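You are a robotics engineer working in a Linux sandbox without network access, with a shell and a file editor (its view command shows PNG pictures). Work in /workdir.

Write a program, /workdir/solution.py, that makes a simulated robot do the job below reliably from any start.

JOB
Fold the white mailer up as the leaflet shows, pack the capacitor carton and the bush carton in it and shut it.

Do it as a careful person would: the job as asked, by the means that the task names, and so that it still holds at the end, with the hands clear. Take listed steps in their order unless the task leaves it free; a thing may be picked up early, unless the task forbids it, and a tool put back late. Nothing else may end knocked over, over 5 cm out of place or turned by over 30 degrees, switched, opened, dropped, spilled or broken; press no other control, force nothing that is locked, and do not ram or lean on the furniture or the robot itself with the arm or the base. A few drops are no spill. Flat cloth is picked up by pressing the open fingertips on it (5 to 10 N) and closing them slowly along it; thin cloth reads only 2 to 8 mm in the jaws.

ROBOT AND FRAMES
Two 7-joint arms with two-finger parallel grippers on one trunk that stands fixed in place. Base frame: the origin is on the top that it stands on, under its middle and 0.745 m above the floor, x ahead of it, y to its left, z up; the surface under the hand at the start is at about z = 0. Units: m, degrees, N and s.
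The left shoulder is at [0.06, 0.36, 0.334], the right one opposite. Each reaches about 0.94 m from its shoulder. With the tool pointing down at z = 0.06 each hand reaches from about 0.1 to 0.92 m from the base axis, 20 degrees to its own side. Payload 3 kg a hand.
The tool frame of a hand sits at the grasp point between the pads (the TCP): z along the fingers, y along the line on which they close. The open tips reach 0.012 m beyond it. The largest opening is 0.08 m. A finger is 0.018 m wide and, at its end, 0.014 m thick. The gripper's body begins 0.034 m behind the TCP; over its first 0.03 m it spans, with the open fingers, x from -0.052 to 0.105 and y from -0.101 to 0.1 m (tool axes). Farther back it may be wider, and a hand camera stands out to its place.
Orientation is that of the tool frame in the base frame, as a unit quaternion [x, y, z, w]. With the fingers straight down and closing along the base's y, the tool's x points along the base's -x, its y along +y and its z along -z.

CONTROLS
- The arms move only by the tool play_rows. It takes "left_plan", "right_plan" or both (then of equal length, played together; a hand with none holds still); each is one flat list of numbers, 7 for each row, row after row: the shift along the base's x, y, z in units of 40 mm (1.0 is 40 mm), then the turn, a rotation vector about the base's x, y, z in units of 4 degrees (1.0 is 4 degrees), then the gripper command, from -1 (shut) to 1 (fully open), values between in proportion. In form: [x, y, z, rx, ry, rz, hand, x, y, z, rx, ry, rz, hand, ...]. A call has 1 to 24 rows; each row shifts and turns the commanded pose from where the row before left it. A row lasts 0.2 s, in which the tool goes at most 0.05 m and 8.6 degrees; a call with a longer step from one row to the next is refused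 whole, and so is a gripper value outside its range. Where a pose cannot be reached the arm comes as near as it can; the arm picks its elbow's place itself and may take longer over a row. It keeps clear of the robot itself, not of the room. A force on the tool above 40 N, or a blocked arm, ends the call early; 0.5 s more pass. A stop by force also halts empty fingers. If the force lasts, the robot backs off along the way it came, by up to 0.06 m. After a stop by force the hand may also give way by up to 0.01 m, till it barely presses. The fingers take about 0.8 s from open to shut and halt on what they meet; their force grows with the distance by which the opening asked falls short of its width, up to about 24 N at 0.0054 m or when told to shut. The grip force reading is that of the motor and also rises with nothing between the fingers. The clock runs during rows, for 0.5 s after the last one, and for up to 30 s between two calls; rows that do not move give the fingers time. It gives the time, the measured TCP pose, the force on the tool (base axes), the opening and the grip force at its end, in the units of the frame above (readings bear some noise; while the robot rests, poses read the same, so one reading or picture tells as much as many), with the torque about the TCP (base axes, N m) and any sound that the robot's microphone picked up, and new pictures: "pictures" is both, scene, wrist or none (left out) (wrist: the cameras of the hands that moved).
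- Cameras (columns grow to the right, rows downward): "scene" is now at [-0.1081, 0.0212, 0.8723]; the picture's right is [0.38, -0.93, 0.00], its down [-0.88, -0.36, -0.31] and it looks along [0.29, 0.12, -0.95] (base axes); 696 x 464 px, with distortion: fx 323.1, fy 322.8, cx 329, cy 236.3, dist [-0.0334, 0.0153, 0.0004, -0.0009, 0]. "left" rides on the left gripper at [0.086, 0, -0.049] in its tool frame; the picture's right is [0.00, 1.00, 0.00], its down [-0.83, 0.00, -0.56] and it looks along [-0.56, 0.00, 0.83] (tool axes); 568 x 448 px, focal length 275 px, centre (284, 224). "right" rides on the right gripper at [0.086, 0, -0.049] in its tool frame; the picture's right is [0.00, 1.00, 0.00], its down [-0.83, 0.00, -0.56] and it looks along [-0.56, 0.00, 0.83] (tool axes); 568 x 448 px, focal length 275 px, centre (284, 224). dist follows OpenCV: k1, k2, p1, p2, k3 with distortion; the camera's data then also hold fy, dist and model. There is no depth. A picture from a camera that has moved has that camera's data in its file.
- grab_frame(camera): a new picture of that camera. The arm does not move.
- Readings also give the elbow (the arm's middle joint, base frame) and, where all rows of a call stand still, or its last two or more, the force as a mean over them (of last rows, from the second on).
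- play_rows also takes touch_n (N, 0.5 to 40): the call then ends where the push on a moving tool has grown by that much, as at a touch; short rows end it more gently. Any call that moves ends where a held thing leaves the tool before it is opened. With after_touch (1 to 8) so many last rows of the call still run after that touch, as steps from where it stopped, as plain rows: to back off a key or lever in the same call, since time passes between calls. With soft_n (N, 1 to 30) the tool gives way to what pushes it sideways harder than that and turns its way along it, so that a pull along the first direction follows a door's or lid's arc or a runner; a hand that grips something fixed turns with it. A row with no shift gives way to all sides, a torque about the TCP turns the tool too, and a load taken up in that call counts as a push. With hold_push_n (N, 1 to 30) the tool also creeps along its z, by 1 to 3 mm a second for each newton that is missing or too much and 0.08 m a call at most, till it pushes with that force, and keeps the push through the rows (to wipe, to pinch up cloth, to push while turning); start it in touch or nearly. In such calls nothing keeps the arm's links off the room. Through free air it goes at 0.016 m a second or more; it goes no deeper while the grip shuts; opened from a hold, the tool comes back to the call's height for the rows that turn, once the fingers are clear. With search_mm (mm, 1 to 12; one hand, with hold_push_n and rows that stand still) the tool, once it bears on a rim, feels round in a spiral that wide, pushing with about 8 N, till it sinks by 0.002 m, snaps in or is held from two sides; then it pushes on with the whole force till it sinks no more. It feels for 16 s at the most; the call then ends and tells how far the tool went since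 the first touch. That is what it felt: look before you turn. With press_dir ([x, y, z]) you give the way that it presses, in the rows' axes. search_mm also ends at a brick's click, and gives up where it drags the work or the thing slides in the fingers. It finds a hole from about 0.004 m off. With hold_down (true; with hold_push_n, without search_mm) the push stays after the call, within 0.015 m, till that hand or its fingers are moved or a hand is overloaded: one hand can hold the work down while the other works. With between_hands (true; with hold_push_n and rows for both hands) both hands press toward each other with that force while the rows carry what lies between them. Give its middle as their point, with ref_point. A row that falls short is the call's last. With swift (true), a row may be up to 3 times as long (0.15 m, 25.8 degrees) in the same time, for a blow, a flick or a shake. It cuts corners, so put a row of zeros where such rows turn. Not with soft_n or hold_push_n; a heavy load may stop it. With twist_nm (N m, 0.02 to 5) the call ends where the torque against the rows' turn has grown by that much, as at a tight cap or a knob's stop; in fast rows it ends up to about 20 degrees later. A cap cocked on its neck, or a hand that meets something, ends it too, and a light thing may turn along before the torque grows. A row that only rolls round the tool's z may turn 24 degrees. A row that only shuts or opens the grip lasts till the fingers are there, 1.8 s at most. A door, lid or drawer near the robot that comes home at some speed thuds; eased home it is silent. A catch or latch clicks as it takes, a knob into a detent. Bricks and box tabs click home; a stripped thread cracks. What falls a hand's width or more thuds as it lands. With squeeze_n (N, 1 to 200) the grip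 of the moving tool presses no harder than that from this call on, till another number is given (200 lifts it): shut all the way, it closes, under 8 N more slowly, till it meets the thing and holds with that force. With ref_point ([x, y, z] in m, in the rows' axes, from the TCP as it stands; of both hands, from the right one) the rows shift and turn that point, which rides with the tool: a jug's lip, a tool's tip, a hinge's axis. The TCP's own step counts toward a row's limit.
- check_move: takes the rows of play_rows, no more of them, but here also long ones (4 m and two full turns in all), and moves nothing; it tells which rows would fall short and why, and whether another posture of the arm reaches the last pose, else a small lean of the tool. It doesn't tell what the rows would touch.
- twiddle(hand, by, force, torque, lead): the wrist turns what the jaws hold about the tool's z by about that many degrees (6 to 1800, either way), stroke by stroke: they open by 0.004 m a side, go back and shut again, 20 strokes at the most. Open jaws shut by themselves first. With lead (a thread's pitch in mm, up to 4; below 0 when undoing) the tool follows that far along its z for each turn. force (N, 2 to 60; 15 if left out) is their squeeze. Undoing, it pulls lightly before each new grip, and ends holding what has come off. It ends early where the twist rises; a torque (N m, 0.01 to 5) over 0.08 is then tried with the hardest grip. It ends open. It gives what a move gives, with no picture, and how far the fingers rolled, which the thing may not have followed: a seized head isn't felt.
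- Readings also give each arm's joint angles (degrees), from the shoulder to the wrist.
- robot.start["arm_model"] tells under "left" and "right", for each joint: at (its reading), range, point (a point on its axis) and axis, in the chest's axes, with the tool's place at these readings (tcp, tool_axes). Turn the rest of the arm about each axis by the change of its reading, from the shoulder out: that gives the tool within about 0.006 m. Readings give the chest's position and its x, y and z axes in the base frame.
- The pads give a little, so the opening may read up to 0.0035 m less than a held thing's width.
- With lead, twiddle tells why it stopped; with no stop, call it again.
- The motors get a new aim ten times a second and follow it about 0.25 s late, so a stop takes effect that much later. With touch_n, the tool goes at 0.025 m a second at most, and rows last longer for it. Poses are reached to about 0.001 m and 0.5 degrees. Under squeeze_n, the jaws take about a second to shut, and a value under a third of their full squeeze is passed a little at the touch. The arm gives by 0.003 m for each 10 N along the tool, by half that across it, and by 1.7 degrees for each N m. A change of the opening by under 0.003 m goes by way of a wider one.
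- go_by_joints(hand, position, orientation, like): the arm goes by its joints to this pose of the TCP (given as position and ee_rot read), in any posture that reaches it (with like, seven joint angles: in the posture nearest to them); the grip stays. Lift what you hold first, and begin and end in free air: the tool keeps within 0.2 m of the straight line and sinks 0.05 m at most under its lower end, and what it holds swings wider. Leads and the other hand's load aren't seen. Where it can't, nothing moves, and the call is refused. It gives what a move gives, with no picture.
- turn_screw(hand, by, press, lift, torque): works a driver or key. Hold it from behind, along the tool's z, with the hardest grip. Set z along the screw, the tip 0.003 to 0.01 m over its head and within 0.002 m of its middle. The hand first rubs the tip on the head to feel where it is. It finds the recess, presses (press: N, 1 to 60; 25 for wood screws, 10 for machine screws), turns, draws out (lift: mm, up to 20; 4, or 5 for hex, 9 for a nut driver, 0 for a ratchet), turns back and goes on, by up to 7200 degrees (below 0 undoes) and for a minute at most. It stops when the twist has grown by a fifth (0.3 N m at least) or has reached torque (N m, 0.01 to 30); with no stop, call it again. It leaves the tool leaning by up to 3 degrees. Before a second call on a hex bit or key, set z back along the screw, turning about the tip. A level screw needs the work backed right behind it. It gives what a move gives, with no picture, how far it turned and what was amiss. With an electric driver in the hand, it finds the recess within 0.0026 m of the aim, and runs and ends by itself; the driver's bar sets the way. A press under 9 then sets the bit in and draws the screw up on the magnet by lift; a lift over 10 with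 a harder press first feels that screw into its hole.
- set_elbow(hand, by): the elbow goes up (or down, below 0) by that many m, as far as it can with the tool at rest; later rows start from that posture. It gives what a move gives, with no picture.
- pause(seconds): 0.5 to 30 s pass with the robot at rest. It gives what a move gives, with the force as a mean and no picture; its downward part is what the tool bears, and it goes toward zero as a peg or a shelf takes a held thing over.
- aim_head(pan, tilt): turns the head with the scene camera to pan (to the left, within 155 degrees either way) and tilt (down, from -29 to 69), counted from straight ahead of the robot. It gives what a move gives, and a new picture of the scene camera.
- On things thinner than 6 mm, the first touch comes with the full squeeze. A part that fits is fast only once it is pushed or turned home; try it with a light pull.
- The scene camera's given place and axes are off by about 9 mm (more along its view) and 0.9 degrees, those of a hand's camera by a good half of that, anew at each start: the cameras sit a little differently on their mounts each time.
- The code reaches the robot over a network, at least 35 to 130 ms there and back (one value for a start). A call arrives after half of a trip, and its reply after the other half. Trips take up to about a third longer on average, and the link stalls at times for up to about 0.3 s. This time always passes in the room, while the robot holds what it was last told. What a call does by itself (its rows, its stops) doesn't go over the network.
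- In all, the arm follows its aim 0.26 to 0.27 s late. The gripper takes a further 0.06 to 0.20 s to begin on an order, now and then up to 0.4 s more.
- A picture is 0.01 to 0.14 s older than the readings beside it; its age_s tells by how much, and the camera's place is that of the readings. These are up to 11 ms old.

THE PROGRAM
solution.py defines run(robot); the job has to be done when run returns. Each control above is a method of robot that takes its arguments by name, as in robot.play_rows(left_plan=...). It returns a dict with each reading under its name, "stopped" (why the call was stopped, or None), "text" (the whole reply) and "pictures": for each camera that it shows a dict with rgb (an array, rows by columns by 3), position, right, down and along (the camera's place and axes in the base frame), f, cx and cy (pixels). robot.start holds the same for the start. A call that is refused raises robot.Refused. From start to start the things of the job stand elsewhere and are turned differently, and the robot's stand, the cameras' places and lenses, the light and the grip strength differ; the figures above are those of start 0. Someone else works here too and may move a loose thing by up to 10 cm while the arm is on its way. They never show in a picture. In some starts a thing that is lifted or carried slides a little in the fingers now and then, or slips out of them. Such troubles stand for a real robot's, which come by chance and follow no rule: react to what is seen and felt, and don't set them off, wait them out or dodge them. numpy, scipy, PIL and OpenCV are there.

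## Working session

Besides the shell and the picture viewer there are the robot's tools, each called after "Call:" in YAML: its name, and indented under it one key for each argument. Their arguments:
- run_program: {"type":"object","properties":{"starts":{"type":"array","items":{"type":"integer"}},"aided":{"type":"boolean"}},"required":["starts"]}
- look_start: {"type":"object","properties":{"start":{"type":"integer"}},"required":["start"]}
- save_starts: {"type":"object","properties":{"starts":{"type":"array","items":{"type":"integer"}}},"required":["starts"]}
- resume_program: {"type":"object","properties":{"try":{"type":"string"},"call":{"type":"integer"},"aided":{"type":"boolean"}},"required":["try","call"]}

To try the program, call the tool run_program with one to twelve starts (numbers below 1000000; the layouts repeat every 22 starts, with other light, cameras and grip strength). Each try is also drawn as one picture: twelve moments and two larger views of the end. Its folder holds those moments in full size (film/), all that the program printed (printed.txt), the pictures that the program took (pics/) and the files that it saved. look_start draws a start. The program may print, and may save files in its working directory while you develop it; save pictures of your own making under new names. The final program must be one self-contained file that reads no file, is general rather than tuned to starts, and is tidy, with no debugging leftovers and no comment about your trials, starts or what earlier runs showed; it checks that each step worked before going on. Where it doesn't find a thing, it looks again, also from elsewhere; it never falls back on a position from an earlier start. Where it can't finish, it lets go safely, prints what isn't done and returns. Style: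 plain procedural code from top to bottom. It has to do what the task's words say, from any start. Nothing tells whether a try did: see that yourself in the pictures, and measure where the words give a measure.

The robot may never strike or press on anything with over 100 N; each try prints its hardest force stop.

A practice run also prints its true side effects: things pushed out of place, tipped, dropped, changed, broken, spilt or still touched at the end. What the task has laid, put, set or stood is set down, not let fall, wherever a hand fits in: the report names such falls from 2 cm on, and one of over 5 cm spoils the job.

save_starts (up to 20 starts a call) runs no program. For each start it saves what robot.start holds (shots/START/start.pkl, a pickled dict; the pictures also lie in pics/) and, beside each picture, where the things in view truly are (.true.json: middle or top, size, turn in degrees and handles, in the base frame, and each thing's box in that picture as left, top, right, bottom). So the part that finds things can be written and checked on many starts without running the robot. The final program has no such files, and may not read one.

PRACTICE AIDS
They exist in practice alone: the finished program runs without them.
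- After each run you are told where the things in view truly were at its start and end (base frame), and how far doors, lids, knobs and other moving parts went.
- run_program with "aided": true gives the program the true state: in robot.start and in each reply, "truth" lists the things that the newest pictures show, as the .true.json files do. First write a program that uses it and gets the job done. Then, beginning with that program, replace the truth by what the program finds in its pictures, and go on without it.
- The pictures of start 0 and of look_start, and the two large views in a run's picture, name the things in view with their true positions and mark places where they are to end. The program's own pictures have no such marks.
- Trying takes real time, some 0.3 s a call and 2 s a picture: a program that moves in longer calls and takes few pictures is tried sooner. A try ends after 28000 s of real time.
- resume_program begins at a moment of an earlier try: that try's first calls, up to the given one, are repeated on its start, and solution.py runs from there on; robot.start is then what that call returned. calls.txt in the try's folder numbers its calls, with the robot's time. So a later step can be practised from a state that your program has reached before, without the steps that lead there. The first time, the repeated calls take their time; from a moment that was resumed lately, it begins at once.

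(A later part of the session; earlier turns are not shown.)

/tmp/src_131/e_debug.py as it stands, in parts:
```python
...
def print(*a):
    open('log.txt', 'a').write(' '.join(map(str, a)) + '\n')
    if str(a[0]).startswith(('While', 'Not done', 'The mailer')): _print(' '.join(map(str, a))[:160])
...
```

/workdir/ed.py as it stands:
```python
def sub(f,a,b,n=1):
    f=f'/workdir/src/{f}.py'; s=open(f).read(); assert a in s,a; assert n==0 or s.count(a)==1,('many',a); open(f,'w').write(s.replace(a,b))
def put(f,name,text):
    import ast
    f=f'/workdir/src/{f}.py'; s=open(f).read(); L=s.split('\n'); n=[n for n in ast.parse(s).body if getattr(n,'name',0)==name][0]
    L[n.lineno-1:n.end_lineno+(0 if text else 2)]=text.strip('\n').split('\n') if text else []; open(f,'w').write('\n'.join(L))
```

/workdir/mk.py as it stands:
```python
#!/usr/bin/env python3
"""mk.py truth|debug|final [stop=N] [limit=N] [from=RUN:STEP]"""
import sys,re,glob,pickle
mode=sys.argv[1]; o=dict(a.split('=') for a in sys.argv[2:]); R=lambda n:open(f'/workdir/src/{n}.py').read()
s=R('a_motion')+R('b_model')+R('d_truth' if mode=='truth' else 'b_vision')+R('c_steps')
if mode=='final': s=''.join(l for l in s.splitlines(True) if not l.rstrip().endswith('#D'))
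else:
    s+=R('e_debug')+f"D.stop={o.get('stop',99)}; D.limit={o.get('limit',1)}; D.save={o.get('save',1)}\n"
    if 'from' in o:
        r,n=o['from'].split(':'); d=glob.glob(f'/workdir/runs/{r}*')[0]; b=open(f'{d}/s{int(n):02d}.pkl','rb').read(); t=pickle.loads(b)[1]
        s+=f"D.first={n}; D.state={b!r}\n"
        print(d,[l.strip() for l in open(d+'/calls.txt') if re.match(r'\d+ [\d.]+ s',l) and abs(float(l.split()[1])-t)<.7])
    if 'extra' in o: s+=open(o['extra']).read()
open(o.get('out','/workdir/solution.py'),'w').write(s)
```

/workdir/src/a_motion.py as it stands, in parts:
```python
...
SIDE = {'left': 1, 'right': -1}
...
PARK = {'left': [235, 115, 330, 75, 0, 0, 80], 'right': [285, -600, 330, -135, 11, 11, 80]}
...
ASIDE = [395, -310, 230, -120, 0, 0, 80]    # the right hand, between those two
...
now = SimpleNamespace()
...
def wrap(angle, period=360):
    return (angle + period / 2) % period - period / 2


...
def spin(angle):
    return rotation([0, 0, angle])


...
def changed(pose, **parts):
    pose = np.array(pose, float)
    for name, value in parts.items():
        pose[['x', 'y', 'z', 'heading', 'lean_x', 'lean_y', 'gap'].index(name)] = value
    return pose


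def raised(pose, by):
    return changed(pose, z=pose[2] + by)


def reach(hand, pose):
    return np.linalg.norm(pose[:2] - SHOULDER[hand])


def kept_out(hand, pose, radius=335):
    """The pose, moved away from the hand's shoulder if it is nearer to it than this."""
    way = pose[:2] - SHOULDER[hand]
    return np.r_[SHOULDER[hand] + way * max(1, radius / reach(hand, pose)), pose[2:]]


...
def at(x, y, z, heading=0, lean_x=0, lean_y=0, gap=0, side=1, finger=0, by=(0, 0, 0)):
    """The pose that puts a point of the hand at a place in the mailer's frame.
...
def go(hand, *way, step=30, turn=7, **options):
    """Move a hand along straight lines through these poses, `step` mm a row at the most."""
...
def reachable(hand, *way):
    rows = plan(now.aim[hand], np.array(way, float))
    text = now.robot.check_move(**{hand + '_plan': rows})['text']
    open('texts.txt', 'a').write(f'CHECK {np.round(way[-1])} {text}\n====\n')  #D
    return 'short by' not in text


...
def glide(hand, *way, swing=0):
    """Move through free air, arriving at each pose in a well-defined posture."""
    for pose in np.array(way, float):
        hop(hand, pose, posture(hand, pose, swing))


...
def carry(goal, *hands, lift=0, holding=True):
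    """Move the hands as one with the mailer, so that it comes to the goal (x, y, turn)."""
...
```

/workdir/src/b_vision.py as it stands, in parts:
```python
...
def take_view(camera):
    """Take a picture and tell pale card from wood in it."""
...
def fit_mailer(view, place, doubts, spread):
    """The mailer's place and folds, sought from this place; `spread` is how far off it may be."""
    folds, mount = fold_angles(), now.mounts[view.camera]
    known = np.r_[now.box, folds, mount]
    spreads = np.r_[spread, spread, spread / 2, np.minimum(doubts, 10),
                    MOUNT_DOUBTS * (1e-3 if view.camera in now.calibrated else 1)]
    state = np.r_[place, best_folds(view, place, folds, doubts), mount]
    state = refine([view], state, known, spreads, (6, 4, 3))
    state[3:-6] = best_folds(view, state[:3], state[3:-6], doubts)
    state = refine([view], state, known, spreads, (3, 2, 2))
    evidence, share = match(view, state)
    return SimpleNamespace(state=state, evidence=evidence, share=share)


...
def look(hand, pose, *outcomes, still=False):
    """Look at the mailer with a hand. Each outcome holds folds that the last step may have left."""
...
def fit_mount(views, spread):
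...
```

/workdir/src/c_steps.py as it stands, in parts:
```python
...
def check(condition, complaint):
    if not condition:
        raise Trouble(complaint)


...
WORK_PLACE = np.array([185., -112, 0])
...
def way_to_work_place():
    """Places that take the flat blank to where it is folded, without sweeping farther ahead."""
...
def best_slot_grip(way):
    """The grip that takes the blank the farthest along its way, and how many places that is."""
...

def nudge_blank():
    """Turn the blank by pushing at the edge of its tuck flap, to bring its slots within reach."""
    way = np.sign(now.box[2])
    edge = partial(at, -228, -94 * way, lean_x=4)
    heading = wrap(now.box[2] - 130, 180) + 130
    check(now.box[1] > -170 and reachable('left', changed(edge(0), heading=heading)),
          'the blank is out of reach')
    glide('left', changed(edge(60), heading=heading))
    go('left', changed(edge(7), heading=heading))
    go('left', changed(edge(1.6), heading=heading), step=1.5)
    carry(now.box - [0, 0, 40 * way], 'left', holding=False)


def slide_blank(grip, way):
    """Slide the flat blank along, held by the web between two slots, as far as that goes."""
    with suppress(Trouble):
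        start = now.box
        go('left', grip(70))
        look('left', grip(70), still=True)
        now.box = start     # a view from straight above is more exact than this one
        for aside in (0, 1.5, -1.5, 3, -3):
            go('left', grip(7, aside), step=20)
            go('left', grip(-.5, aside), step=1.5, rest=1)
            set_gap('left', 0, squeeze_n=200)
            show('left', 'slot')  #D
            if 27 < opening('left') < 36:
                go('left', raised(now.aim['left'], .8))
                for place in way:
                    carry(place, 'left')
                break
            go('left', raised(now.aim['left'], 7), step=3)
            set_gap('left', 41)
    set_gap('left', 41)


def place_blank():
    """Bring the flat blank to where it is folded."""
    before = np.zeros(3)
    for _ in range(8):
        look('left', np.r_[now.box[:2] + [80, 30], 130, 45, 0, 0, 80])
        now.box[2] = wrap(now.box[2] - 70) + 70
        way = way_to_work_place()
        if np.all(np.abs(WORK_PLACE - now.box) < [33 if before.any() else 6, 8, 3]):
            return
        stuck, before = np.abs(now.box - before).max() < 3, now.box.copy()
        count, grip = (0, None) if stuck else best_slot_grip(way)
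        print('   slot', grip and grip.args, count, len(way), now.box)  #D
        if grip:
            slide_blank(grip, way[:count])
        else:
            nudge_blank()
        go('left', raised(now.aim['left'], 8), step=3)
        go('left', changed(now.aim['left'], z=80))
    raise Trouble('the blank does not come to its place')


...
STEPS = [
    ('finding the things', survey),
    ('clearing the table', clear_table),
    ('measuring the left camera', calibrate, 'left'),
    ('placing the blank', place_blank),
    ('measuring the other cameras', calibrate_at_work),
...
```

```bash
cd /workdir && cat > /tmp/p.py <<'EOF'
from ed import *
sub('c_steps',"go('left', raised(now.aim['left'], .8))","go('left', raised(now.aim['left'], 2.3))")
sub('c_steps',"""    before = np.zeros(3)
    for _ in range(8):""","""    before, in_vain = np.zeros(3), 0
    for _ in range(10):""")
sub('c_steps',"""        stuck, before = np.abs(now.box - before).max() < 3, now.box.copy()
        count, grip = (0, None) if stuck else best_slot_grip(way)
""","""        in_vain = in_vain + 1 if np.abs(now.box - before).max() < 3 else 0
        before = now.box.copy()
        count, grip = best_slot_grip(way) if in_vain < 2 else (0, None)
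""")
EOF
PYTHONPATH=. python3 /tmp/p.py
cat > /tmp/x2.py <<'EOF'
def probe():
    rng = np.random.default_rng(int(abs(now.box[1]) * 100))
    for i in range(45):
        k = i % 3
        box = rng.uniform([130, -140, -20], [230, 0, 220]) if k == 0 else rng.uniform([190, -345, -70], [310, -190, 50])
        if k == 2: box[:2] += spin(rng.uniform(0, 360))[:2, 0] * rng.uniform(40, 100)
        now.box = box.copy(); o = []
        try:
            for _ in range(6):
                glide('left', np.r_[now.box[:2] + [80, 30], 130, 45, 0, 0, 80])
                if np.all(np.abs(WORK_PLACE - now.box) < [33, 8, 3]): o.append('OK'); break
                way = way_to_work_place(); count, grip = best_slot_grip(way)
                if grip:
                    o.append(f'{grip.args}{count}/{len(way)}'.replace(' ', ''))
                    if np.abs(now.box - way[count - 1]).max() > 3: now.box = way[count - 1].copy(); continue
                w = np.sign(now.box[2]); heading = wrap(now.box[2] - 130, 180) + 130
                if now.box[1] > -170 and reachable('left', changed(at(-228, -94 * w, 0, lean_x=4), heading=heading)): o.append('nudge'); now.box = now.box - [0, 0, 30 * w]
                else: o.append(f'FAIL at {np.round(now.box)}'); break
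        except Trouble as t: o.append('FAIL ' + str(t)[:60])
        print('PROBE', 'ABC'[k], np.round(box), *o)
    raise Halt
STEPS[2] = ('probe', probe)
EOF
./mk.py debug stop=5 limit=3 extra=/tmp/x2.py save=0
```

```text
(no output)
```

Call:
run_program:
  starts: [8,7,12]
  aided: true

```text
start 8: the program ran to its end; ended at 219 s after 668 calls; force stops 0; side effects: none; picture: runs/135_start8/film.png
truly, at the start (base frame, m): white mailer middle [0.209, -0.199, 0.002], turned 100.0 degrees; capacitor carton middle [0.313, -0.525, 0.009], turned -157.0 degrees; white mailer inside top [0.205, -0.2, 0.003], turned 100.0 degrees; bush carton middle [0.312, -0.661, 0.009], turned -179.0 degrees; white mailer left inner wall middle [0.24, -0.38, 0.002], turned to 0.0 degrees (shut 90.0, open 0.0); white mailer left wall top middle [0.234, -0.348, 0.002], turned to 0.0 degrees (shut 90.0, open 0.0); white mailer left front ear middle [0.307, -0.292, 0.002], turned to -0.0 degrees (shut 90.0, open 0.0); white mailer left outer wall middle [0.229, -0.315, 0.002], turned to -0.0 degrees (shut 90.0, open 0.0); white mailer left back ear middle [0.148, -0.319, 0.002], turned to 0.0 degrees (shut 90.0, open 0.0); white mailer front wall middle [0.29, -0.185, 0.002], turned to 0.0 degrees (shut 90.0, open 0.0)
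truly, at the end (base frame, m): white mailer middle [0.209, -0.199, 0.002], turned 100.0 degrees; capacitor carton middle [0.313, -0.525, 0.009], turned -157.0 degrees; white mailer inside top [0.205, -0.2, 0.003], turned 100.0 degrees; bush carton middle [0.312, -0.661, 0.009], turned -179.0 degrees; white mailer right front ear middle [0.271, -0.079, 0.002], turned to -0.0 degrees (shut 90.0, open 0.0); white mailer right outer wall middle [0.19, -0.083, 0.002], turned to -0.0 degrees (shut 90.0, open 0.0); white mailer right wall top middle [0.184, -0.05, 0.002], turned to 0.0 degrees (shut 90.0, open 0.0); white mailer front wall middle [0.29, -0.185, 0.002], turned to 0.0 degrees (shut 90.0, open 0.0); white mailer right inner wall middle [0.179, -0.018, 0.002], turned to 0.0 degrees (shut 90.0, open 0.0); white mailer right back ear middle [0.112, -0.106, 0.002], turned to 0.0 degrees (shut 90.0, open 0.0); white mailer back wall middle [0.128, -0.213, 0.002], turned to -0.0 degrees (shut 90.0, open 0.0); white mailer left front ear middle [0.307, -0.292, 0.002], turned to -0.0 degrees (shut 90.0, open 0.0); white mailer left outer wall middle [0.229, -0.315, 0.002], turned to -0.0 degrees (shut 90.0, open 0.0); white mailer right lid wing middle [0.032, -0.129, 0.002], turned to 0.0 degrees (shut 90.0, open 0.0); white mailer lid middle [0.049, -0.226, 0.002], turned to -0.0 degrees (shut 90.0, open 0.0); white mailer left back ear middle [0.148, -0.319, 0.002], turned to 0.0 degrees (shut 90.0, open 0.0)
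truly, parts that move: white mailer left inner wall turns from 90 (shut) to 0 (open) degrees: 0 at the start, 0 to 0 on the way, 0 at the end; white mailer left wall top turns from 90 (shut) to 0 (open) degrees: 0 at the start, 0 to 0 on the way, 0 at the end; white mailer left front ear turns from 90 (shut) to 0 (open) degrees: -0 at the start, -0 to -0 on the way, -0 at the end; white mailer left outer wall turns from 90 (shut) to 0 (open) degrees: -0 at the start, -0 to -0 on the way, -0 at the end; white mailer left back ear turns from 90 (shut) to 0 (open) degrees: 0 at the start, 0 to 0 on the way, 0 at the end; white mailer front wall turns from 90 (shut) to 0 (open) degrees: 0 at the start, 0 to 0 on the way, 0 at the end; white mailer right front ear turns from 90 (shut) to 0 (open) degrees: -0 at the start, -0 to -0 on the way, -0 at the end; white mailer right outer wall turns from 90 (shut) to 0 (open) degrees: -0 at the start, -0 to -0 on the way, -0 at the end

start 7: the program ran to its end; ended at 250 s after 541 calls; force stops 0; side effects: none; picture: runs/135_start7/film.png
truly, at the start (base frame, m): white mailer middle [0.199, -0.273, 0.002], turned 80.0 degrees; capacitor carton middle [0.285, -0.654, 0.009], turned 165.0 degrees; white mailer inside top [0.195, -0.273, 0.003], turned 80.0 degrees; bush carton middle [0.132, -0.67, 0.009], turned 44.0 degrees; yellow t-shirt middle [-0.011, -0.708, 0.032], its own corners (two of the hem, then the upper outer ends) [[0.01, -0.765, 0.001], [-0.037, -0.715, 0.001], [-0.001, -0.602, 0.004], [0.025, -0.68, 0.001]], the middle of its top edge [0.022, -0.693, 0.059], 18% lying open; white mailer right front ear middle [0.297, -0.182, 0.002], turned to -0.0 degrees (shut 90.0, open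 0.0); white mailer right inner wall middle [0.232, -0.093, 0.002], turned to 0.0 degrees (shut 90.0, open 0.0); white mailer right wall top middle [0.226, -0.125, 0.002], turned to 0.0 degrees (shut 90.0, open 0.0); white mailer right outer wall middle [0.22, -0.157, 0.002], turned to -0.0 degrees (shut 90.0, open 0.0)
truly, at the end (base frame, m): white mailer middle [0.199, -0.273, 0.002], turned 80.0 degrees; capacitor carton middle [0.285, -0.654, 0.009], turned 165.0 degrees; white mailer inside top [0.195, -0.273, 0.003], turned 80.0 degrees; bush carton middle [0.132, -0.67, 0.009], turned 44.0 degrees; white mailer right inner wall middle [0.232, -0.093, 0.002], turned to 0.0 degrees (shut 90.0, open 0.0); white mailer right wall top middle [0.226, -0.125, 0.002], turned to 0.0 degrees (shut 90.0, open 0.0); white mailer right outer wall middle [0.22, -0.157, 0.002], turned to -0.0 degrees (shut 90.0, open 0.0); white mailer right front ear middle [0.297, -0.182, 0.002], turned to -0.0 degrees (shut 90.0, open 0.0); white mailer right back ear middle [0.139, -0.153, 0.002], turned to 0.0 degrees (shut 90.0, open 0.0); white mailer front wall middle [0.279, -0.288, 0.002], turned to 0.0 degrees (shut 90.0, open 0.0); white mailer right lid wing middle [0.056, -0.147, 0.002], turned to 0.0 degrees (shut 90.0, open 0.0); white mailer back wall middle [0.118, -0.259, 0.002], turned to -0.0 degrees (shut 90.0, open 0.0); white mailer lid middle [0.039, -0.244, 0.002], turned to -0.0 degrees (shut 90.0, open 0.0); white mailer left front ear middle [0.259, -0.394, 0.002], turned to -0.0 degrees (shut 90.0, open 0.0); white mailer left outer wall middle [0.177, -0.39, 0.002], turned to -0.0 degrees (shut 90.0, open 0.0); white mailer tuck flap middle [-0.037, -0.23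, 0.002], turned to -0.0 degrees (shut 90.0, open 0.0)
truly, parts that move: white mailer right front ear turns from 90 (shut) to 0 (open) degrees: -0 at the start, -0 to -0 on the way, -0 at the end; white mailer right inner wall turns from 90 (shut) to 0 (open) degrees: 0 at the start, 0 to 0 on the way, 0 at the end; white mailer right wall top turns from 90 (shut) to 0 (open) degrees: 0 at the start, 0 to 0 on the way, 0 at the end; white mailer right outer wall turns from 90 (shut) to 0 (open) degrees: -0 at the start, -0 to -0 on the way, -0 at the end; white mailer left inner wall turns from 90 (shut) to 0 (open) degrees: 0 at the start, 0 to 0 on the way, 0 at the end; white mailer left wall top turns from 90 (shut) to 0 (open) degrees: 0 at the start, 0 to 0 on the way, 0 at the end; white mailer left front ear turns from 90 (shut) to 0 (open) degrees: -0 at the start, -0 to -0 on the way, -0 at the end; white mailer left outer wall turns from 90 (shut) to 0 (open) degrees: -0 at the start, -0 to -0 on the way, -0 at the end

start 12: the program ran to its end; ended at 232 s after 554 calls; force stops 0; side effects: none; picture: runs/135_start12/film.png
truly, at the start (base frame, m): white mailer middle [0.208, -0.271, 0.002], turned 65.0 degrees; capacitor carton middle [0.236, -0.744, 0.009], turned -161.0 degrees; white mailer inside top [0.204, -0.27, 0.003], turned 65.0 degrees; bush carton middle [0.184, -0.593, 0.009], turned -166.0 degrees; yellow t-shirt middle [-0.011, -0.708, 0.032], its own corners (two of the hem, then the upper outer ends) [[0.01, -0.765, 0.001], [-0.037, -0.715, 0.001], [-0.001, -0.602, 0.004], [0.025, -0.68, 0.001]], the middle of its top edge [0.022, -0.693, 0.059], 18% lying open; white mailer right front ear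 middle [0.326, -0.207, 0.002], turned to -0.0 degrees (shut 90.0, open 0.0); white mailer right inner wall middle [0.285, -0.105, 0.002], turned to 0.0 degrees (shut 90.0, open 0.0); white mailer right wall top middle [0.271, -0.134, 0.002], turned to 0.0 degrees (shut 90.0, open 0.0); white mailer left inner wall middle [0.131, -0.438, 0.002], turned to 0.0 degrees (shut 90.0, open 0.0); white mailer right outer wall middle [0.257, -0.164, 0.002], turned to -0.0 degrees (shut 90.0, open 0.0)
truly, at the end (base frame, m): white mailer middle [0.208, -0.271, 0.002], turned 65.0 degrees; capacitor carton middle [0.236, -0.744, 0.009], turned -161.0 degrees; white mailer inside top [0.204, -0.27, 0.003], turned 65.0 degrees; bush carton middle [0.184, -0.593, 0.009], turned -166.0 degrees; white mailer right inner wall middle [0.285, -0.105, 0.002], turned to 0.0 degrees (shut 90.0, open 0.0); white mailer right wall top middle [0.271, -0.134, 0.002], turned to 0.0 degrees (shut 90.0, open 0.0); white mailer right outer wall middle [0.257, -0.164, 0.002], turned to -0.0 degrees (shut 90.0, open 0.0); white mailer right back ear middle [0.18, -0.14, 0.002], turned to 0.0 degrees (shut 90.0, open 0.0); white mailer right front ear middle [0.326, -0.207, 0.002], turned to -0.0 degrees (shut 90.0, open 0.0); white mailer right lid wing middle [0.101, -0.114, 0.002], turned to 0.0 degrees (shut 90.0, open 0.0); white mailer back wall middle [0.133, -0.237, 0.002], turned to -0.0 degrees (shut 90.0, open 0.0); white mailer front wall middle [0.282, -0.306, 0.002], turned to 0.0 degrees (shut 90.0, open 0.0); white mailer lid middle [0.06, -0.203, 0.002], turned to -0.0 degrees (shut 90.0, open 0.0); white mailer tuck flap middle [-0.009, -0.171, 0.002], turned to -0.0 degrees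 (shut 90.0, open 0.0); white mailer left outer wall middle [0.158, -0.379, 0.002], turned to -0.0 degrees (shut 90.0, open 0.0); white mailer left front ear middle [0.236, -0.403, 0.002], turned to -0.0 degrees (shut 90.0, open 0.0)
truly, parts that move: white mailer right front ear turns from 90 (shut) to 0 (open) degrees: -0 at the start, -0 to -0 on the way, -0 at the end; white mailer right inner wall turns from 90 (shut) to 0 (open) degrees: 0 at the start, 0 to 0 on the way, 0 at the end; white mailer right wall top turns from 90 (shut) to 0 (open) degrees: 0 at the start, 0 to 0 on the way, 0 at the end; white mailer left inner wall turns from 90 (shut) to 0 (open) degrees: 0 at the start, 0 to 0 on the way, 0 at the end; white mailer right outer wall turns from 90 (shut) to 0 (open) degrees: -0 at the start, -0 to -0 on the way, -0 at the end; white mailer left wall top turns from 90 (shut) to 0 (open) degrees: 0 at the start, 0 to 0 on the way, 0 at the end; white mailer left front ear turns from 90 (shut) to 0 (open) degrees: -0 at the start, -0 to -0 on the way, -0 at the end; white mailer left outer wall turns from 90 (shut) to 0 (open) degrees: -0 at the start, -0 to -0 on the way, -0 at the end
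```

```bash
cd /workdir && cp dev/solution_131_final.py solution.py; cat runs/135*/log.txt | grep PROBE > /tmp/pr.txt; for k in A B C; do echo $k $(grep "PROBE $k" /tmp/pr.txt | grep -c OK) of $(grep -c "PROBE $k" /tmp/pr.txt); done; grep -v "OK" /tmp/pr.txt | sed 's/PROBE //; s/  */ /g; s/\. / /g' | sort; echo; grep OK /tmp/pr.txt | grep nudge | sed 's/PROBE //; s/  */ /g; s/\. / /g' | sort
```

```text
A 45 of 45
B 43 of 45
C 43 of 45
B [ 193 -327 -9.] FAIL at [ 193 -327 -9.]
B [ 201 -329 24.] FAIL at [ 201 -329 24.]
C [ 139 -320 -69.] FAIL stopped in row 4 (left hand): the arm was blocked (forearm o
C [ 180 -275 27.] FAIL at [ 180 -275 27.]

A [137 -4 172.] nudge (35,-1,-1)14/14 OK
```

```bash
cd /workdir && cat > /tmp/p.py <<'EOF'
from ed import *
put('c_steps','nudge_blank','''
def nudge_blank():
    """Turn the blank by pushing at an edge, to bring its slots within reach."""
    turn = now.box[2]
    if now.box[1] > -170:   # at the tuck flap's side
        edge = changed(at(-228, -94 * np.sign(turn), 0, lean_x=4),
                       heading=wrap(turn - 130, 180) + 130)
        change = [0, 0, -40 * np.sign(turn)]
    else:                   # behind the left inner wall, away from the right shoulder
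        edge, change = at(-70, 170, 0, 90), spin(turn) @ [32, -8, -16]
    check(reachable('left', edge), 'the blank is out of reach')
    glide('left', raised(edge, 60))
    go('left', raised(edge, 7))
    go('left', raised(edge, 1.6), step=1.5)
    carry(now.box + change, 'left', holding=False)
''')
sub('c_steps',"look('left', np.r_[now.box[:2] + [80, 30], 130, 45, 0, 0, 80])","look('left', over_blank('left', 80, 30, 130, 45))")
put('b_vision','calibrate','''
def over_blank(hand, x, y, z, heading):
    """A pose this far from the blank's middle, as near as the other arm leaves room for it."""
    pose = np.r_[now.box[:2] + [x, y], z, SIDE[hand] * heading, 0, 0, 80]
    if hand == 'left':
        return kept_out('right', pose, 235)
    return kept_out('right', changed(pose, y=min(pose[1], -5)), 325)


def calibrate(hand):
    """Find out how a hand's camera sits on its mount, from three pictures of the flat blank."""
    if hand == 'right':
        glide('left', PARK['left'])
        glide('right', ASIDE)
    views = []
    for x, y, heading in ((100, 0, 90), (100, 0, 0), (80, 120, 20)):
        glide(hand, over_blank(hand, x, y, 170, heading))
        views.append(take_view(hand))
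    look(hand, now.aim[hand])
    fit_mount(views, 20)
    if hand == 'right':
        glide('right', ASIDE)
''')
EOF
PYTHONPATH=. python3 /tmp/p.py
cat > /tmp/x2.py <<'EOF'
def probe():
    if now.box[1] < -190 and now.box[2] > -20 and not now.retrying:
        real = now.box.copy()
        for box in [(193,-327,-9),(201,-329,24),(139,-320,-69),(180,-275,27),(150,-300,10),(160,-380,30),(130,-250,-20)][::1 if now.box[2] < 15 else 99]:
            now.box = np.array(box, float); o = []
            try:
                for _ in range(8):
                    glide('left', over_blank('left', 80, 30, 130, 45))
                    if np.all(np.abs(WORK_PLACE - now.box) < [33, 8, 3]): o.append('OK'); break
                    way = way_to_work_place(); count, grip = best_slot_grip(way)
                    if grip:
                        o.append(f'{grip.args}{count}/{len(way)}'.replace(' ', ''))
                        if np.abs(now.box - way[count - 1]).max() > 3: now.box = way[count - 1].copy(); continue
                    if now.box[1] < -170 and reachable('left', at(-70, 170, 0, 90)): o.append('nudge'); now.box = now.box + spin(now.box[2]) @ [25, -10, -15]
                    else: o.append(f'FAIL at {np.round(now.box)}'); break
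            except Trouble as t: o.append('FAIL ' + str(t)[:90])
            print('PROBE', box, *o)
        now.box = real
        look('left', over_blank('left', 80, 30, 130, 45)); a = now.box.copy()
        nudge_blank(); go('left', raised(now.aim['left'], 8), step=3); go('left', changed(now.aim['left'], z=80))
        look('left', over_blank('left', 80, 30, 130, 45)); print('PROBE nudged', spin(-a[2]) @ (now.box - a))
    place_blank()
STEPS[3] = ('placing the blank', probe)
EOF
./mk.py debug stop=5 limit=3 extra=/tmp/x2.py save=0
```

```text
(no output)
```

Call:
run_program:
  starts: [9,17,11,4,5]
  aided: true

```text
start 9: the program ran to its end; ended at 175 s after 481 calls; force stops 0; side effects: none; picture: runs/136_start9/film.png
truly, at the start (base frame, m): white mailer middle [0.198, -0.287, 0.002], turned 93.0 degrees; capacitor carton middle [0.329, -0.519, 0.009], turned 109.0 degrees; white mailer inside top [0.194, -0.287, 0.003], turned 93.0 degrees; bush carton middle [0.195, -0.678, 0.009], turned -143.0 degrees; yellow t-shirt middle [0.039, -0.658, 0.032], its own corners (two of the hem, then the upper outer ends) [[0.06, -0.715, 0.001], [0.013, -0.665, 0.001], [0.049, -0.552, 0.004], [0.075, -0.63, 0.001]], the middle of its top edge [0.072, -0.643, 0.059], 18% lying open; switch base leaflet middle [-0.229, -1.012, 0.468], turned 90.0 degrees; white mailer right front ear middle [0.273, -0.176, 0.002], turned to -0.0 degrees (shut 90.0, open 0.0); white mailer front wall middle [0.279, -0.284, 0.002], turned to 0.0 degrees (shut 90.0, open 0.0); green shorts middle [-0.251, -0.614, 0.031], its own corners (two of the hem, then the upper outer ends) [[-0.288, -0.583, 0.001], [-0.325, -0.68, 0.002], [-0.134, -0.68,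 0.002], [-0.209, -0.561, 0.002]], the middle of its top edge [-0.15, -0.528, 0.001], 22% lying open
truly, at the end (base frame, m): white mailer middle [0.185, -0.112, 0.002], turned 90.0 degrees; capacitor carton middle [0.329, -0.519, 0.009], turned 109.0 degrees; white mailer inside top [0.181, -0.112, 0.003], turned 90.0 degrees; white mailer left front ear middle [0.265, -0.22, 0.002], turned to 0.3 degrees (shut 90.0, open 0.0); white mailer left inner wall middle [0.184, -0.295, 0.002], turned to 0.0 degrees (shut 90.0, open 0.0); white mailer left wall top middle [0.184, -0.263, 0.002], turned to 0.0 degrees (shut 90.0, open 0.0); white mailer left outer wall middle [0.184, -0.23, 0.002], turned to 0.3 degrees (shut 90.0, open 0.0); white mailer front wall middle [0.266, -0.113, 0.002], turned to 0.3 degrees (shut 90.0, open 0.0); white mailer right inner wall middle [0.185, 0.071, 0.002], turned to 0.0 degrees (shut 90.0, open 0.0); white mailer right wall top middle [0.185, 0.039, 0.002], turned to -0.0 degrees (shut 90.0, open 0.0); white mailer right outer wall middle [0.185, 0.006, 0.002], turned to 0.0 degrees (shut 90.0, open 0.0); white mailer right front ear middle [0.266, -0.005, 0.002], turned to 0.0 degrees (shut 90.0, open 0.0); white mailer right back ear middle [0.104, -0.004, 0.002], turned to 0.0 degrees (shut 90.0, open 0.0); white mailer left back ear middle [0.103, -0.22, 0.002], turned to 0.3 degrees (shut 90.0, open 0.0); white mailer right lid wing middle [0.022, -0.013, 0.002], turned to 0.0 degrees (shut 90.0, open 0.0); white mailer back wall middle [0.102, -0.112, 0.002], turned to -0.2 degrees (shut 90.0, open 0.0)
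truly, parts that move: white mailer right front ear turns from 90 (shut) to 0 (open) degrees: -0 at the start, -0 to -0 on the way, 0 at the end; white mailer front wall turns from 90 (shut) to 0 (open) degrees: 0 at the start, 0 to 0.3 on the way, 0.3 at the end; white mailer left inner wall turns from 90 (shut) to 0 (open) degrees: 0 at the start, 0 to 0 on the way, 0 at the end; white mailer left wall top turns from 90 (shut) to 0 (open) degrees: 0 at the start, 0 to 0 on the way, 0 at the end; white mailer left outer wall turns from 90 (shut) to 0 (open) degrees: -0 at the start, -0 to 0.3 on the way, 0.3 at the end; white mailer left front ear turns from 90 (shut) to 0 (open) degrees: -0 at the start, -0 to 0.3 on the way, 0.3 at the end; white mailer left back ear turns from 90 (shut) to 0 (open) degrees: 0 at the start, 0 to 0.3 on the way, 0.3 at the end; white mailer right inner wall turns from 90 (shut) to 0 (open) degrees: 0 at the start, 0 to 0 on the way, 0 at the end

start 17: the program ran to its end; ended at 113 s after 118 calls; force stops 0; side effects: none; picture: runs/136_start17/film.png
truly, at the start (base frame, m): white mailer middle [0.231, -0.269, 0.002], turned 119.0 degrees; capacitor carton middle [0.282, -0.594, 0.009], turned 35.0 degrees; white mailer inside top [0.228, -0.27, 0.003], turned 119.0 degrees; bush carton middle [0.251, -0.683, 0.009], turned 106.0 degrees; yellow t-shirt middle [-0.011, -0.708, 0.032], its own corners (two of the hem, then the upper outer ends) [[0.01, -0.765, 0.001], [-0.037, -0.715, 0.001], [-0.001, -0.602, 0.004], [0.025, -0.68, 0.001]], the middle of its top edge [0.022, -0.693, 0.059], 18% lying open; white mailer front wall middle [0.303, -0.229, 0.002], turned to 0.0 degrees (shut 90.0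, open 0.0); white mailer right front ear middle [0.25, -0.135, 0.002], turned to -0.0 degrees (shut 90.0, open 0.0); white mailer left front ear middle [0.354, -0.324, 0.002], turned to -0.0 degrees (shut 90.0, open 0.0); switch base leaflet middle [-0.279, -1.062, 0.468], turned 90.0 degrees
truly, at the end (base frame, m): white mailer middle [0.185, -0.112, 0.002], turned 90.0 degrees; capacitor carton middle [0.282, -0.594, 0.009], turned 35.0 degrees; white mailer inside top [0.181, -0.112, 0.003], turned 90.0 degrees; bush carton middle [0.251, -0.683, 0.009], turned 106.0 degrees; white mailer left front ear middle [0.266, -0.219, 0.002], turned to 0.3 degrees (shut 90.0, open 0.0); white mailer left inner wall middle [0.186, -0.295, 0.002], turned to 0.0 degrees (shut 90.0, open 0.0); white mailer left wall top middle [0.186, -0.262, 0.002], turned to 0.0 degrees (shut 90.0, open 0.0); white mailer left outer wall middle [0.186, -0.23, 0.002], turned to 0.3 degrees (shut 90.0, open 0.0); white mailer front wall middle [0.267, -0.111, 0.002], turned to 0.2 degrees (shut 90.0, open 0.0); white mailer right inner wall middle [0.184, 0.072, 0.002], turned to 0.0 degrees (shut 90.0, open 0.0); white mailer right wall top middle [0.184, 0.039, 0.002], turned to -0.0 degrees (shut 90.0, open 0.0); white mailer right outer wall middle [0.184, 0.006, 0.002], turned to 0.1 degrees (shut 90.0, open 0.0); white mailer right front ear middle [0.265, -0.003, 0.002], turned to 0.0 degrees (shut 90.0, open 0.0); white mailer right back ear middle [0.104, -0.004, 0.002], turned to 0.1 degrees (shut 90.0, open 0.0); white mailer left back ear middle [0.105, -0.22, 0.002], turned to 0.1 degrees (shut 90.0, open 0.0); white mailer right lid wing middle [0.021, -0.014, 0.002], turned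 to 0.1 degrees (shut 90.0, open 0.0)
truly, parts that move: white mailer front wall turns from 90 (shut) to 0 (open) degrees: 0 at the start, 0 to 0.2 on the way, 0.2 at the end; white mailer right front ear turns from 90 (shut) to 0 (open) degrees: -0 at the start, -0 to -0 on the way, 0 at the end; white mailer left front ear turns from 90 (shut) to 0 (open) degrees: -0 at the start, -0 to 0.3 on the way, 0.3 at the end; white mailer left lid wing turns from 90 (shut) to 0 (open) degrees: 0 at the start, 0 to 0 on the way, 0 at the end; white mailer left back ear turns from 90 (shut) to 0 (open) degrees: 0 at the start, 0 to 0.1 on the way, 0.1 at the end; white mailer left inner wall turns from 90 (shut) to 0 (open) degrees: 0 at the start, 0 to 0 on the way, 0 at the end; white mailer left wall top turns from 90 (shut) to 0 (open) degrees: 0 at the start, 0 to 0 on the way, 0 at the end; white mailer left outer wall turns from 90 (shut) to 0 (open) degrees: -0 at the start, -0 to 0.3 on the way, 0.3 at the end

start 11: the program ran to its end; ended at 86 s after 79 calls; force stops 0; side effects: none; picture: runs/136_start11/film.png
truly, at the start (base frame, m): white mailer middle [0.244, -0.288, 0.002], turned 32.0 degrees; capacitor carton middle [0.289, -0.556, 0.009], turned 143.0 degrees; white mailer inside top [0.242, -0.285, 0.003], turned 32.0 degrees; bush carton middle [0.2, -0.568, 0.009], turned -174.0 degrees; yellow t-shirt middle [0.089, -0.708, 0.032], its own corners (two of the hem, then the upper outer ends) [[0.11, -0.765, 0.001], [0.063, -0.715, 0.001], [0.099, -0.602, 0.004], [0.125, -0.68, 0.001]], the middle of its top edge [0.122, -0.693, 0.059], 18% lying open; white mailer right inner wall middle [0.4, -0.192, 0.002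], turned to 0.0 degrees (shut 90.0, open 0.0); white mailer right wall top middle [0.373, -0.209, 0.002], turned to 0.0 degrees (shut 90.0, open 0.0); switch base leaflet middle [-0.179, -1.062, 0.468], turned 90.0 degrees; white mailer right outer wall middle [0.345, -0.226, 0.002], turned to -0.0 degrees (shut 90.0, open 0.0); white mailer right back ear middle [0.294, -0.163, 0.002], turned to 0.0 degrees (shut 90.0, open 0.0); white mailer right front ear middle [0.379, -0.3, 0.002], turned to -0.0 degrees (shut 90.0, open 0.0); white mailer right lid wing middle [0.243, -0.098, 0.002], turned to 0.0 degrees (shut 90.0, open 0.0); green shorts middle [-0.201, -0.664, 0.031], its own corners (two of the hem, then the upper outer ends) [[-0.238, -0.633, 0.001], [-0.275, -0.73, 0.002], [-0.084, -0.73, 0.002], [-0.159, -0.611, 0.002]], the middle of its top edge [-0.1, -0.578, 0.001], 22% lying open
truly, at the end (base frame, m): white mailer middle [0.184, -0.111, 0.002], turned 90.0 degrees; capacitor carton middle [0.289, -0.556, 0.009], turned 143.0 degrees; white mailer inside top [0.18, -0.111, 0.003], turned 90.0 degrees; white mailer left front ear middle [0.264, -0.219, 0.002], turned to 0.1 degrees (shut 90.0, open 0.0); white mailer left inner wall middle [0.183, -0.294, 0.002], turned to -0.0 degrees (shut 90.0, open 0.0); white mailer left wall top middle [0.183, -0.262, 0.002], turned to 0.0 degrees (shut 90.0, open 0.0); white mailer left outer wall middle [0.183, -0.229, 0.002], turned to 0.1 degrees (shut 90.0, open 0.0); white mailer front wall middle [0.266, -0.112, 0.002], turned to 0.3 degrees (shut 90.0, open 0.0); white mailer right inner wall middle [0.186, 0.072, 0.002], turned to -0.0 degrees (shut 90.0, open 0.0); white mailer right wall top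 middle [0.185, 0.04, 0.002], turned to -0.0 degrees (shut 90.0, open 0.0); white mailer right outer wall middle [0.185, 0.007, 0.002], turned to 0.1 degrees (shut 90.0, open 0.0); white mailer right front ear middle [0.266, -0.004, 0.002], turned to 0.1 degrees (shut 90.0, open 0.0); white mailer right back ear middle [0.104, -0.002, 0.002], turned to 0.1 degrees (shut 90.0, open 0.0); white mailer left back ear middle [0.103, -0.218, 0.002], turned to 0.1 degrees (shut 90.0, open 0.0); white mailer right lid wing middle [0.022, -0.011, 0.002], turned to 0.1 degrees (shut 90.0, open 0.0); white mailer back wall middle [0.102, -0.11, 0.002], turned to 0.0 degrees (shut 90.0, open 0.0)
truly, parts that move: white mailer right inner wall turns from 90 (shut) to 0 (open) degrees: 0 at the start, 0 to 0 on the way, -0 at the end; white mailer right wall top turns from 90 (shut) to 0 (open) degrees: 0 at the start, 0 to 0 on the way, -0 at the end; white mailer right outer wall turns from 90 (shut) to 0 (open) degrees: -0 at the start, -0 to 0.2 on the way, 0.1 at the end; white mailer right back ear turns from 90 (shut) to 0 (open) degrees: 0 at the start, 0 to 0.1 on the way, 0.1 at the end; white mailer right front ear turns from 90 (shut) to 0 (open) degrees: -0 at the start, -0 to 0.1 on the way, 0.1 at the end; white mailer right lid wing turns from 90 (shut) to 0 (open) degrees: 0 at the start, 0 to 0.1 on the way, 0.1 at the end; white mailer left front ear turns from 90 (shut) to 0 (open) degrees: -0 at the start, -0 to 0.1 on the way, 0.1 at the end; white mailer front wall turns from 90 (shut) to 0 (open) degrees: 0 at the start, 0 to 0.3 on the way, 0.3 at the end

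start 4: the program ran to its end; ended at 291 s after 285 calls; force stops 0; side effects: none; picture: runs/136_start4/film.png
truly, at the start (base frame, m): white mailer middle [0.132, -0.086, 0.002], turned -89.0 degrees; capacitor carton middle [0.167, 0.244, 0.009], turned -69.0 degrees; white mailer inside top [0.136, -0.086, 0.003], turned -89.0 degrees; bush carton middle [0.21, 0.151, 0.009], turned -71.0 degrees; mailer leaflet middle [0.519, -0.132, 0.133], turned -108.0 degrees; yellow t-shirt middle [0.311, 0.308, 0.032], its own corners (two of the hem, then the upper outer ends) [[0.29, 0.365, 0.001], [0.337, 0.315, 0.001], [0.301, 0.202, 0.004], [0.275, 0.28, 0.001]], the middle of its top edge [0.278, 0.293, 0.059], 18% lying open; green shorts middle [0.601, 0.264, 0.031], its own corners (two of the hem, then the upper outer ends) [[0.638, 0.233, 0.001], [0.675, 0.33, 0.002], [0.484, 0.33, 0.002], [0.559, 0.211, 0.002]], the middle of its top edge [0.5, 0.178, 0.001], 22% lying open; white mailer tuck flap middle [0.371, -0.081, 0.002], turned to -0.0 degrees (shut 90.0, open 0.0); white mailer lid middle [0.294, -0.083, 0.002], turned to -0.0 degrees (shut 90.0, open 0.0); white mailer right lid wing middle [0.297, -0.181, 0.002], turned to 0.0 degrees (shut 90.0, open 0.0); white mailer left lid wing middle [0.292, 0.016, 0.002], turned to 0.0 degrees (shut 90.0, open 0.0); white mailer back wall middle [0.214, -0.084, 0.002], turned to -0.0 degrees (shut 90.0, open 0.0); white mailer right back ear middle [0.215, -0.192, 0.002], turned to 0.0 degrees (shut 90.0, open 0.0)
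truly, at the end (base frame, m): white mailer middle [0.186, -0.112, 0.002], turned 90.0 degrees; white mailer inside top [0.182, -0.112, 0.003], turned 90.0 degrees; bush carton middle [0.283, -0.61, 0.009], turned -138.0 degrees; mailer leaflet middle [0.549, -0.136, 0.133], turned -101.0 degrees; white mailer left front ear middle [0.266, -0.219, 0.002], turned to 0.2 degrees (shut 90.0, open 0.0); white mailer left inner wall middle [0.186, -0.295, 0.002], turned to -0.0 degrees (shut 90.0, open 0.0); white mailer left wall top middle [0.186, -0.262, 0.002], turned to -0.0 degrees (shut 90.0, open 0.0); white mailer left outer wall middle [0.186, -0.23, 0.002], turned to 0.1 degrees (shut 90.0, open 0.0); white mailer front wall middle [0.267, -0.111, 0.002], turned to 0.2 degrees (shut 90.0, open 0.0); white mailer right inner wall middle [0.185, 0.072, 0.002], turned to 0.0 degrees (shut 90.0, open 0.0); white mailer right wall top middle [0.185, 0.039, 0.002], turned to 0.0 degrees (shut 90.0, open 0.0); white mailer right outer wall middle [0.185, 0.006, 0.002], turned to 0.1 degrees (shut 90.0, open 0.0); white mailer right front ear middle [0.266, -0.004, 0.002], turned to 0.4 degrees (shut 90.0, open 0.0); yellow t-shirt middle [0.311, 0.308, 0.032], its own corners (two of the hem, then the upper outer ends) [[0.29, 0.365, 0.001], [0.337, 0.315, 0.001], [0.301, 0.202, 0.004], [0.275, 0.28, 0.001]], the middle of its top edge [0.278, 0.293, 0.059], 18% lying open; white mailer right back ear middle [0.105, -0.004, 0.002], turned to 0.3 degrees (shut 90.0, open 0.0); white mailer left back ear middle [0.105, -0.22, 0.002], turned to 0.1 degrees (shut 90.0, open 0.0)
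truly, parts that move: white mailer tuck flap turns from 90 (shut) to 0 (open) degrees: -0 at the start, -0 to -0 on the way, -0 at the end; white mailer lid turns from 90 (shut) to 0 (open) degrees: -0 at the start, -0 to 0.1 on the way, 0 at the end; white mailer right lid wing turns from 90 (shut) to 0 (open) degrees: 0 at the start, 0 to 0.3 on the way, 0.3 at the end; white mailer left lid wing turns from 90 (shut) to 0 (open) degrees: 0 at the start, 0 to 0 on the way, 0 at the end; white mailer back wall turns from 90 (shut) to 0 (open) degrees: -0 at the start, -0 to 0.1 on the way, -0 at the end; white mailer right back ear turns from 90 (shut) to 0 (open) degrees: 0 at the start, 0 to 0.3 on the way, 0.3 at the end; white mailer right inner wall turns from 90 (shut) to 0 (open) degrees: 0 at the start, 0 to 0 on the way, 0 at the end; white mailer right wall top turns from 90 (shut) to 0 (open) degrees: 0 at the start, 0 to 0 on the way, 0 at the end
While clearing the table: stopped (right hand): the held thing left the tool; the commanded pose is now the measured one
While clearing the table: stopped in row 5 (right hand): the force on the tool changed by as much as was asked; the commanded pose now lies on the row's line, a

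start 5: the program ran to its end; ended at 16 s after 14 calls; force stops 3, the hardest at 40 N; side effects: none; picture: runs/136_start5/film.png
truly, at the start (base frame, m): white mailer middle [0.169, -0.024, 0.002], turned 159.0 degrees; capacitor carton middle [0.013, 0.199, 0.009], turned -82.0 degrees; white mailer inside top [0.168, -0.028, 0.003], turned 159.0 degrees; bush carton middle [0.138, 0.209, 0.009], turned 47.0 degrees; yellow t-shirt middle [0.311, 0.308, 0.032], its own corners (two of the hem, then the upper outer ends) [[0.29, 0.365, 0.001], [0.337, 0.315, 0.001], [0.301, 0.202, 0.004], [0.275, 0.28, 0.001]], the middle of its top edge [0.278, 0.293, 0.059], 18% lying open; mailer leaflet middle [0.483, -0.14, 0.133], turned -103.0 degrees; white mailer left front ear middle [0.299, 0.013, 0.002], turned to -0.0 degrees (shut 90.0, open 0.0); green shorts middle [0.601, 0.265, 0.031], its own corners (two of the hem, then the upper outer ends) [[0.638, 0.234, 0.001], [0.675, 0.331, 0.002], [0.484, 0.33, 0.002], [0.559, 0.211, 0.002]], the middle of its top edge [0.5, 0.178, 0.001], 22% lying open; white mailer left inner wall middle [0.341, -0.089, 0.002], turned to 0.0 degrees (shut 90.0, open 0.0); white mailer left wall top middle [0.31, -0.077, 0.002], turned to 0.0 degrees (shut 90.0, open 0.0); white mailer left outer wall middle [0.28, -0.066, 0.002], turned to -0.0 degrees (shut 90.0, open 0.0); switch base leaflet middle [0.578, 0.662, 0.468], turned -90.0 degrees; white mailer front wall middle [0.198, 0.053, 0.002], turned to 0.0 degrees (shut 90.0, open 0.0); white mailer left back ear middle [0.242, -0.137, 0.002], turned to 0.0 degrees (shut 90.0, open 0.0)
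truly, at the end (base frame, m): white mailer middle [0.169, -0.024, 0.002], turned 159.0 degrees; capacitor carton middle [0.013, 0.199, 0.009], turned -82.0 degrees; white mailer inside top [0.168, -0.028, 0.003], turned 159.0 degrees; bush carton middle [0.138, 0.209, 0.009], turned 47.0 degrees; yellow t-shirt middle [0.311, 0.308, 0.032], its own corners (two of the hem, then the upper outer ends) [[0.29, 0.365, 0.001], [0.337, 0.315, 0.001], [0.301, 0.202, 0.004], [0.275, 0.28, 0.001]], the middle of its top edge [0.278, 0.293, 0.059], 18% lying open; green shorts middle [0.601, 0.265, 0.031], its own corners (two of the hem, then the upper outer ends) [[0.638, 0.234, 0.001], [0.675, 0.331, 0.002], [0.484, 0.33, 0.002], [0.559, 0.211, 0.002]], the middle of its top edge [0.5, 0.178, 0.001], 22% lying open; switch base leaflet middle [0.578, 0.662, 0.468], turned -90.0 degrees; white mailer front wall middle [0.198, 0.053, 0.002], turned to 0.0 degrees (shut 90.0, open 0.0); white mailer left front ear middle [0.299, 0.013, 0.002], turned to -0.0 degrees (shut 90.0, open 0.0)
truly, parts that move: white mailer left front ear turns from 90 (shut) to 0 (open) degrees: -0 at the start, -0 to -0 on the way, -0 at the end; white mailer left inner wall turns from 90 (shut) to 0 (open) degrees: 0 at the start, 0 to 0 on the way, 0 at the end; white mailer left wall top turns from 90 (shut) to 0 (open) degrees: 0 at the start, 0 to 0 on the way, 0 at the end; white mailer left outer wall turns from 90 (shut) to 0 (open) degrees: -0 at the start, -0 to -0 on the way, -0 at the end; white mailer front wall turns from 90 (shut) to 0 (open) degrees: 0 at the start, 0 to 0 on the way, 0 at the end; white mailer left back ear turns from 90 (shut) to 0 (open) degrees: 0 at the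 start, 0 to 0 on the way, 0 at the end; white mailer left lid wing turns from 90 (shut) to 0 (open) degrees: 0 at the start, 0 to 0 on the way, 0 at the end; white mailer back wall turns from 90 (shut) to 0 (open) degrees: -0 at the start, -0 to -0 on the way, -0 at the end
While finding the things: stopped (left hand): the force on the tool passed its limit at 40 N (the readings are from after the stop); the commanded pose is now 
While finding the things: stopped (left hand): the force on the tool passed its limit at 40 N (the readings are from after the stop); the commanded pose is now 
While finding the things: stopped (left hand): the force on the tool passed its limit at 40 N (the readings are from after the stop); the commanded pose is now
```

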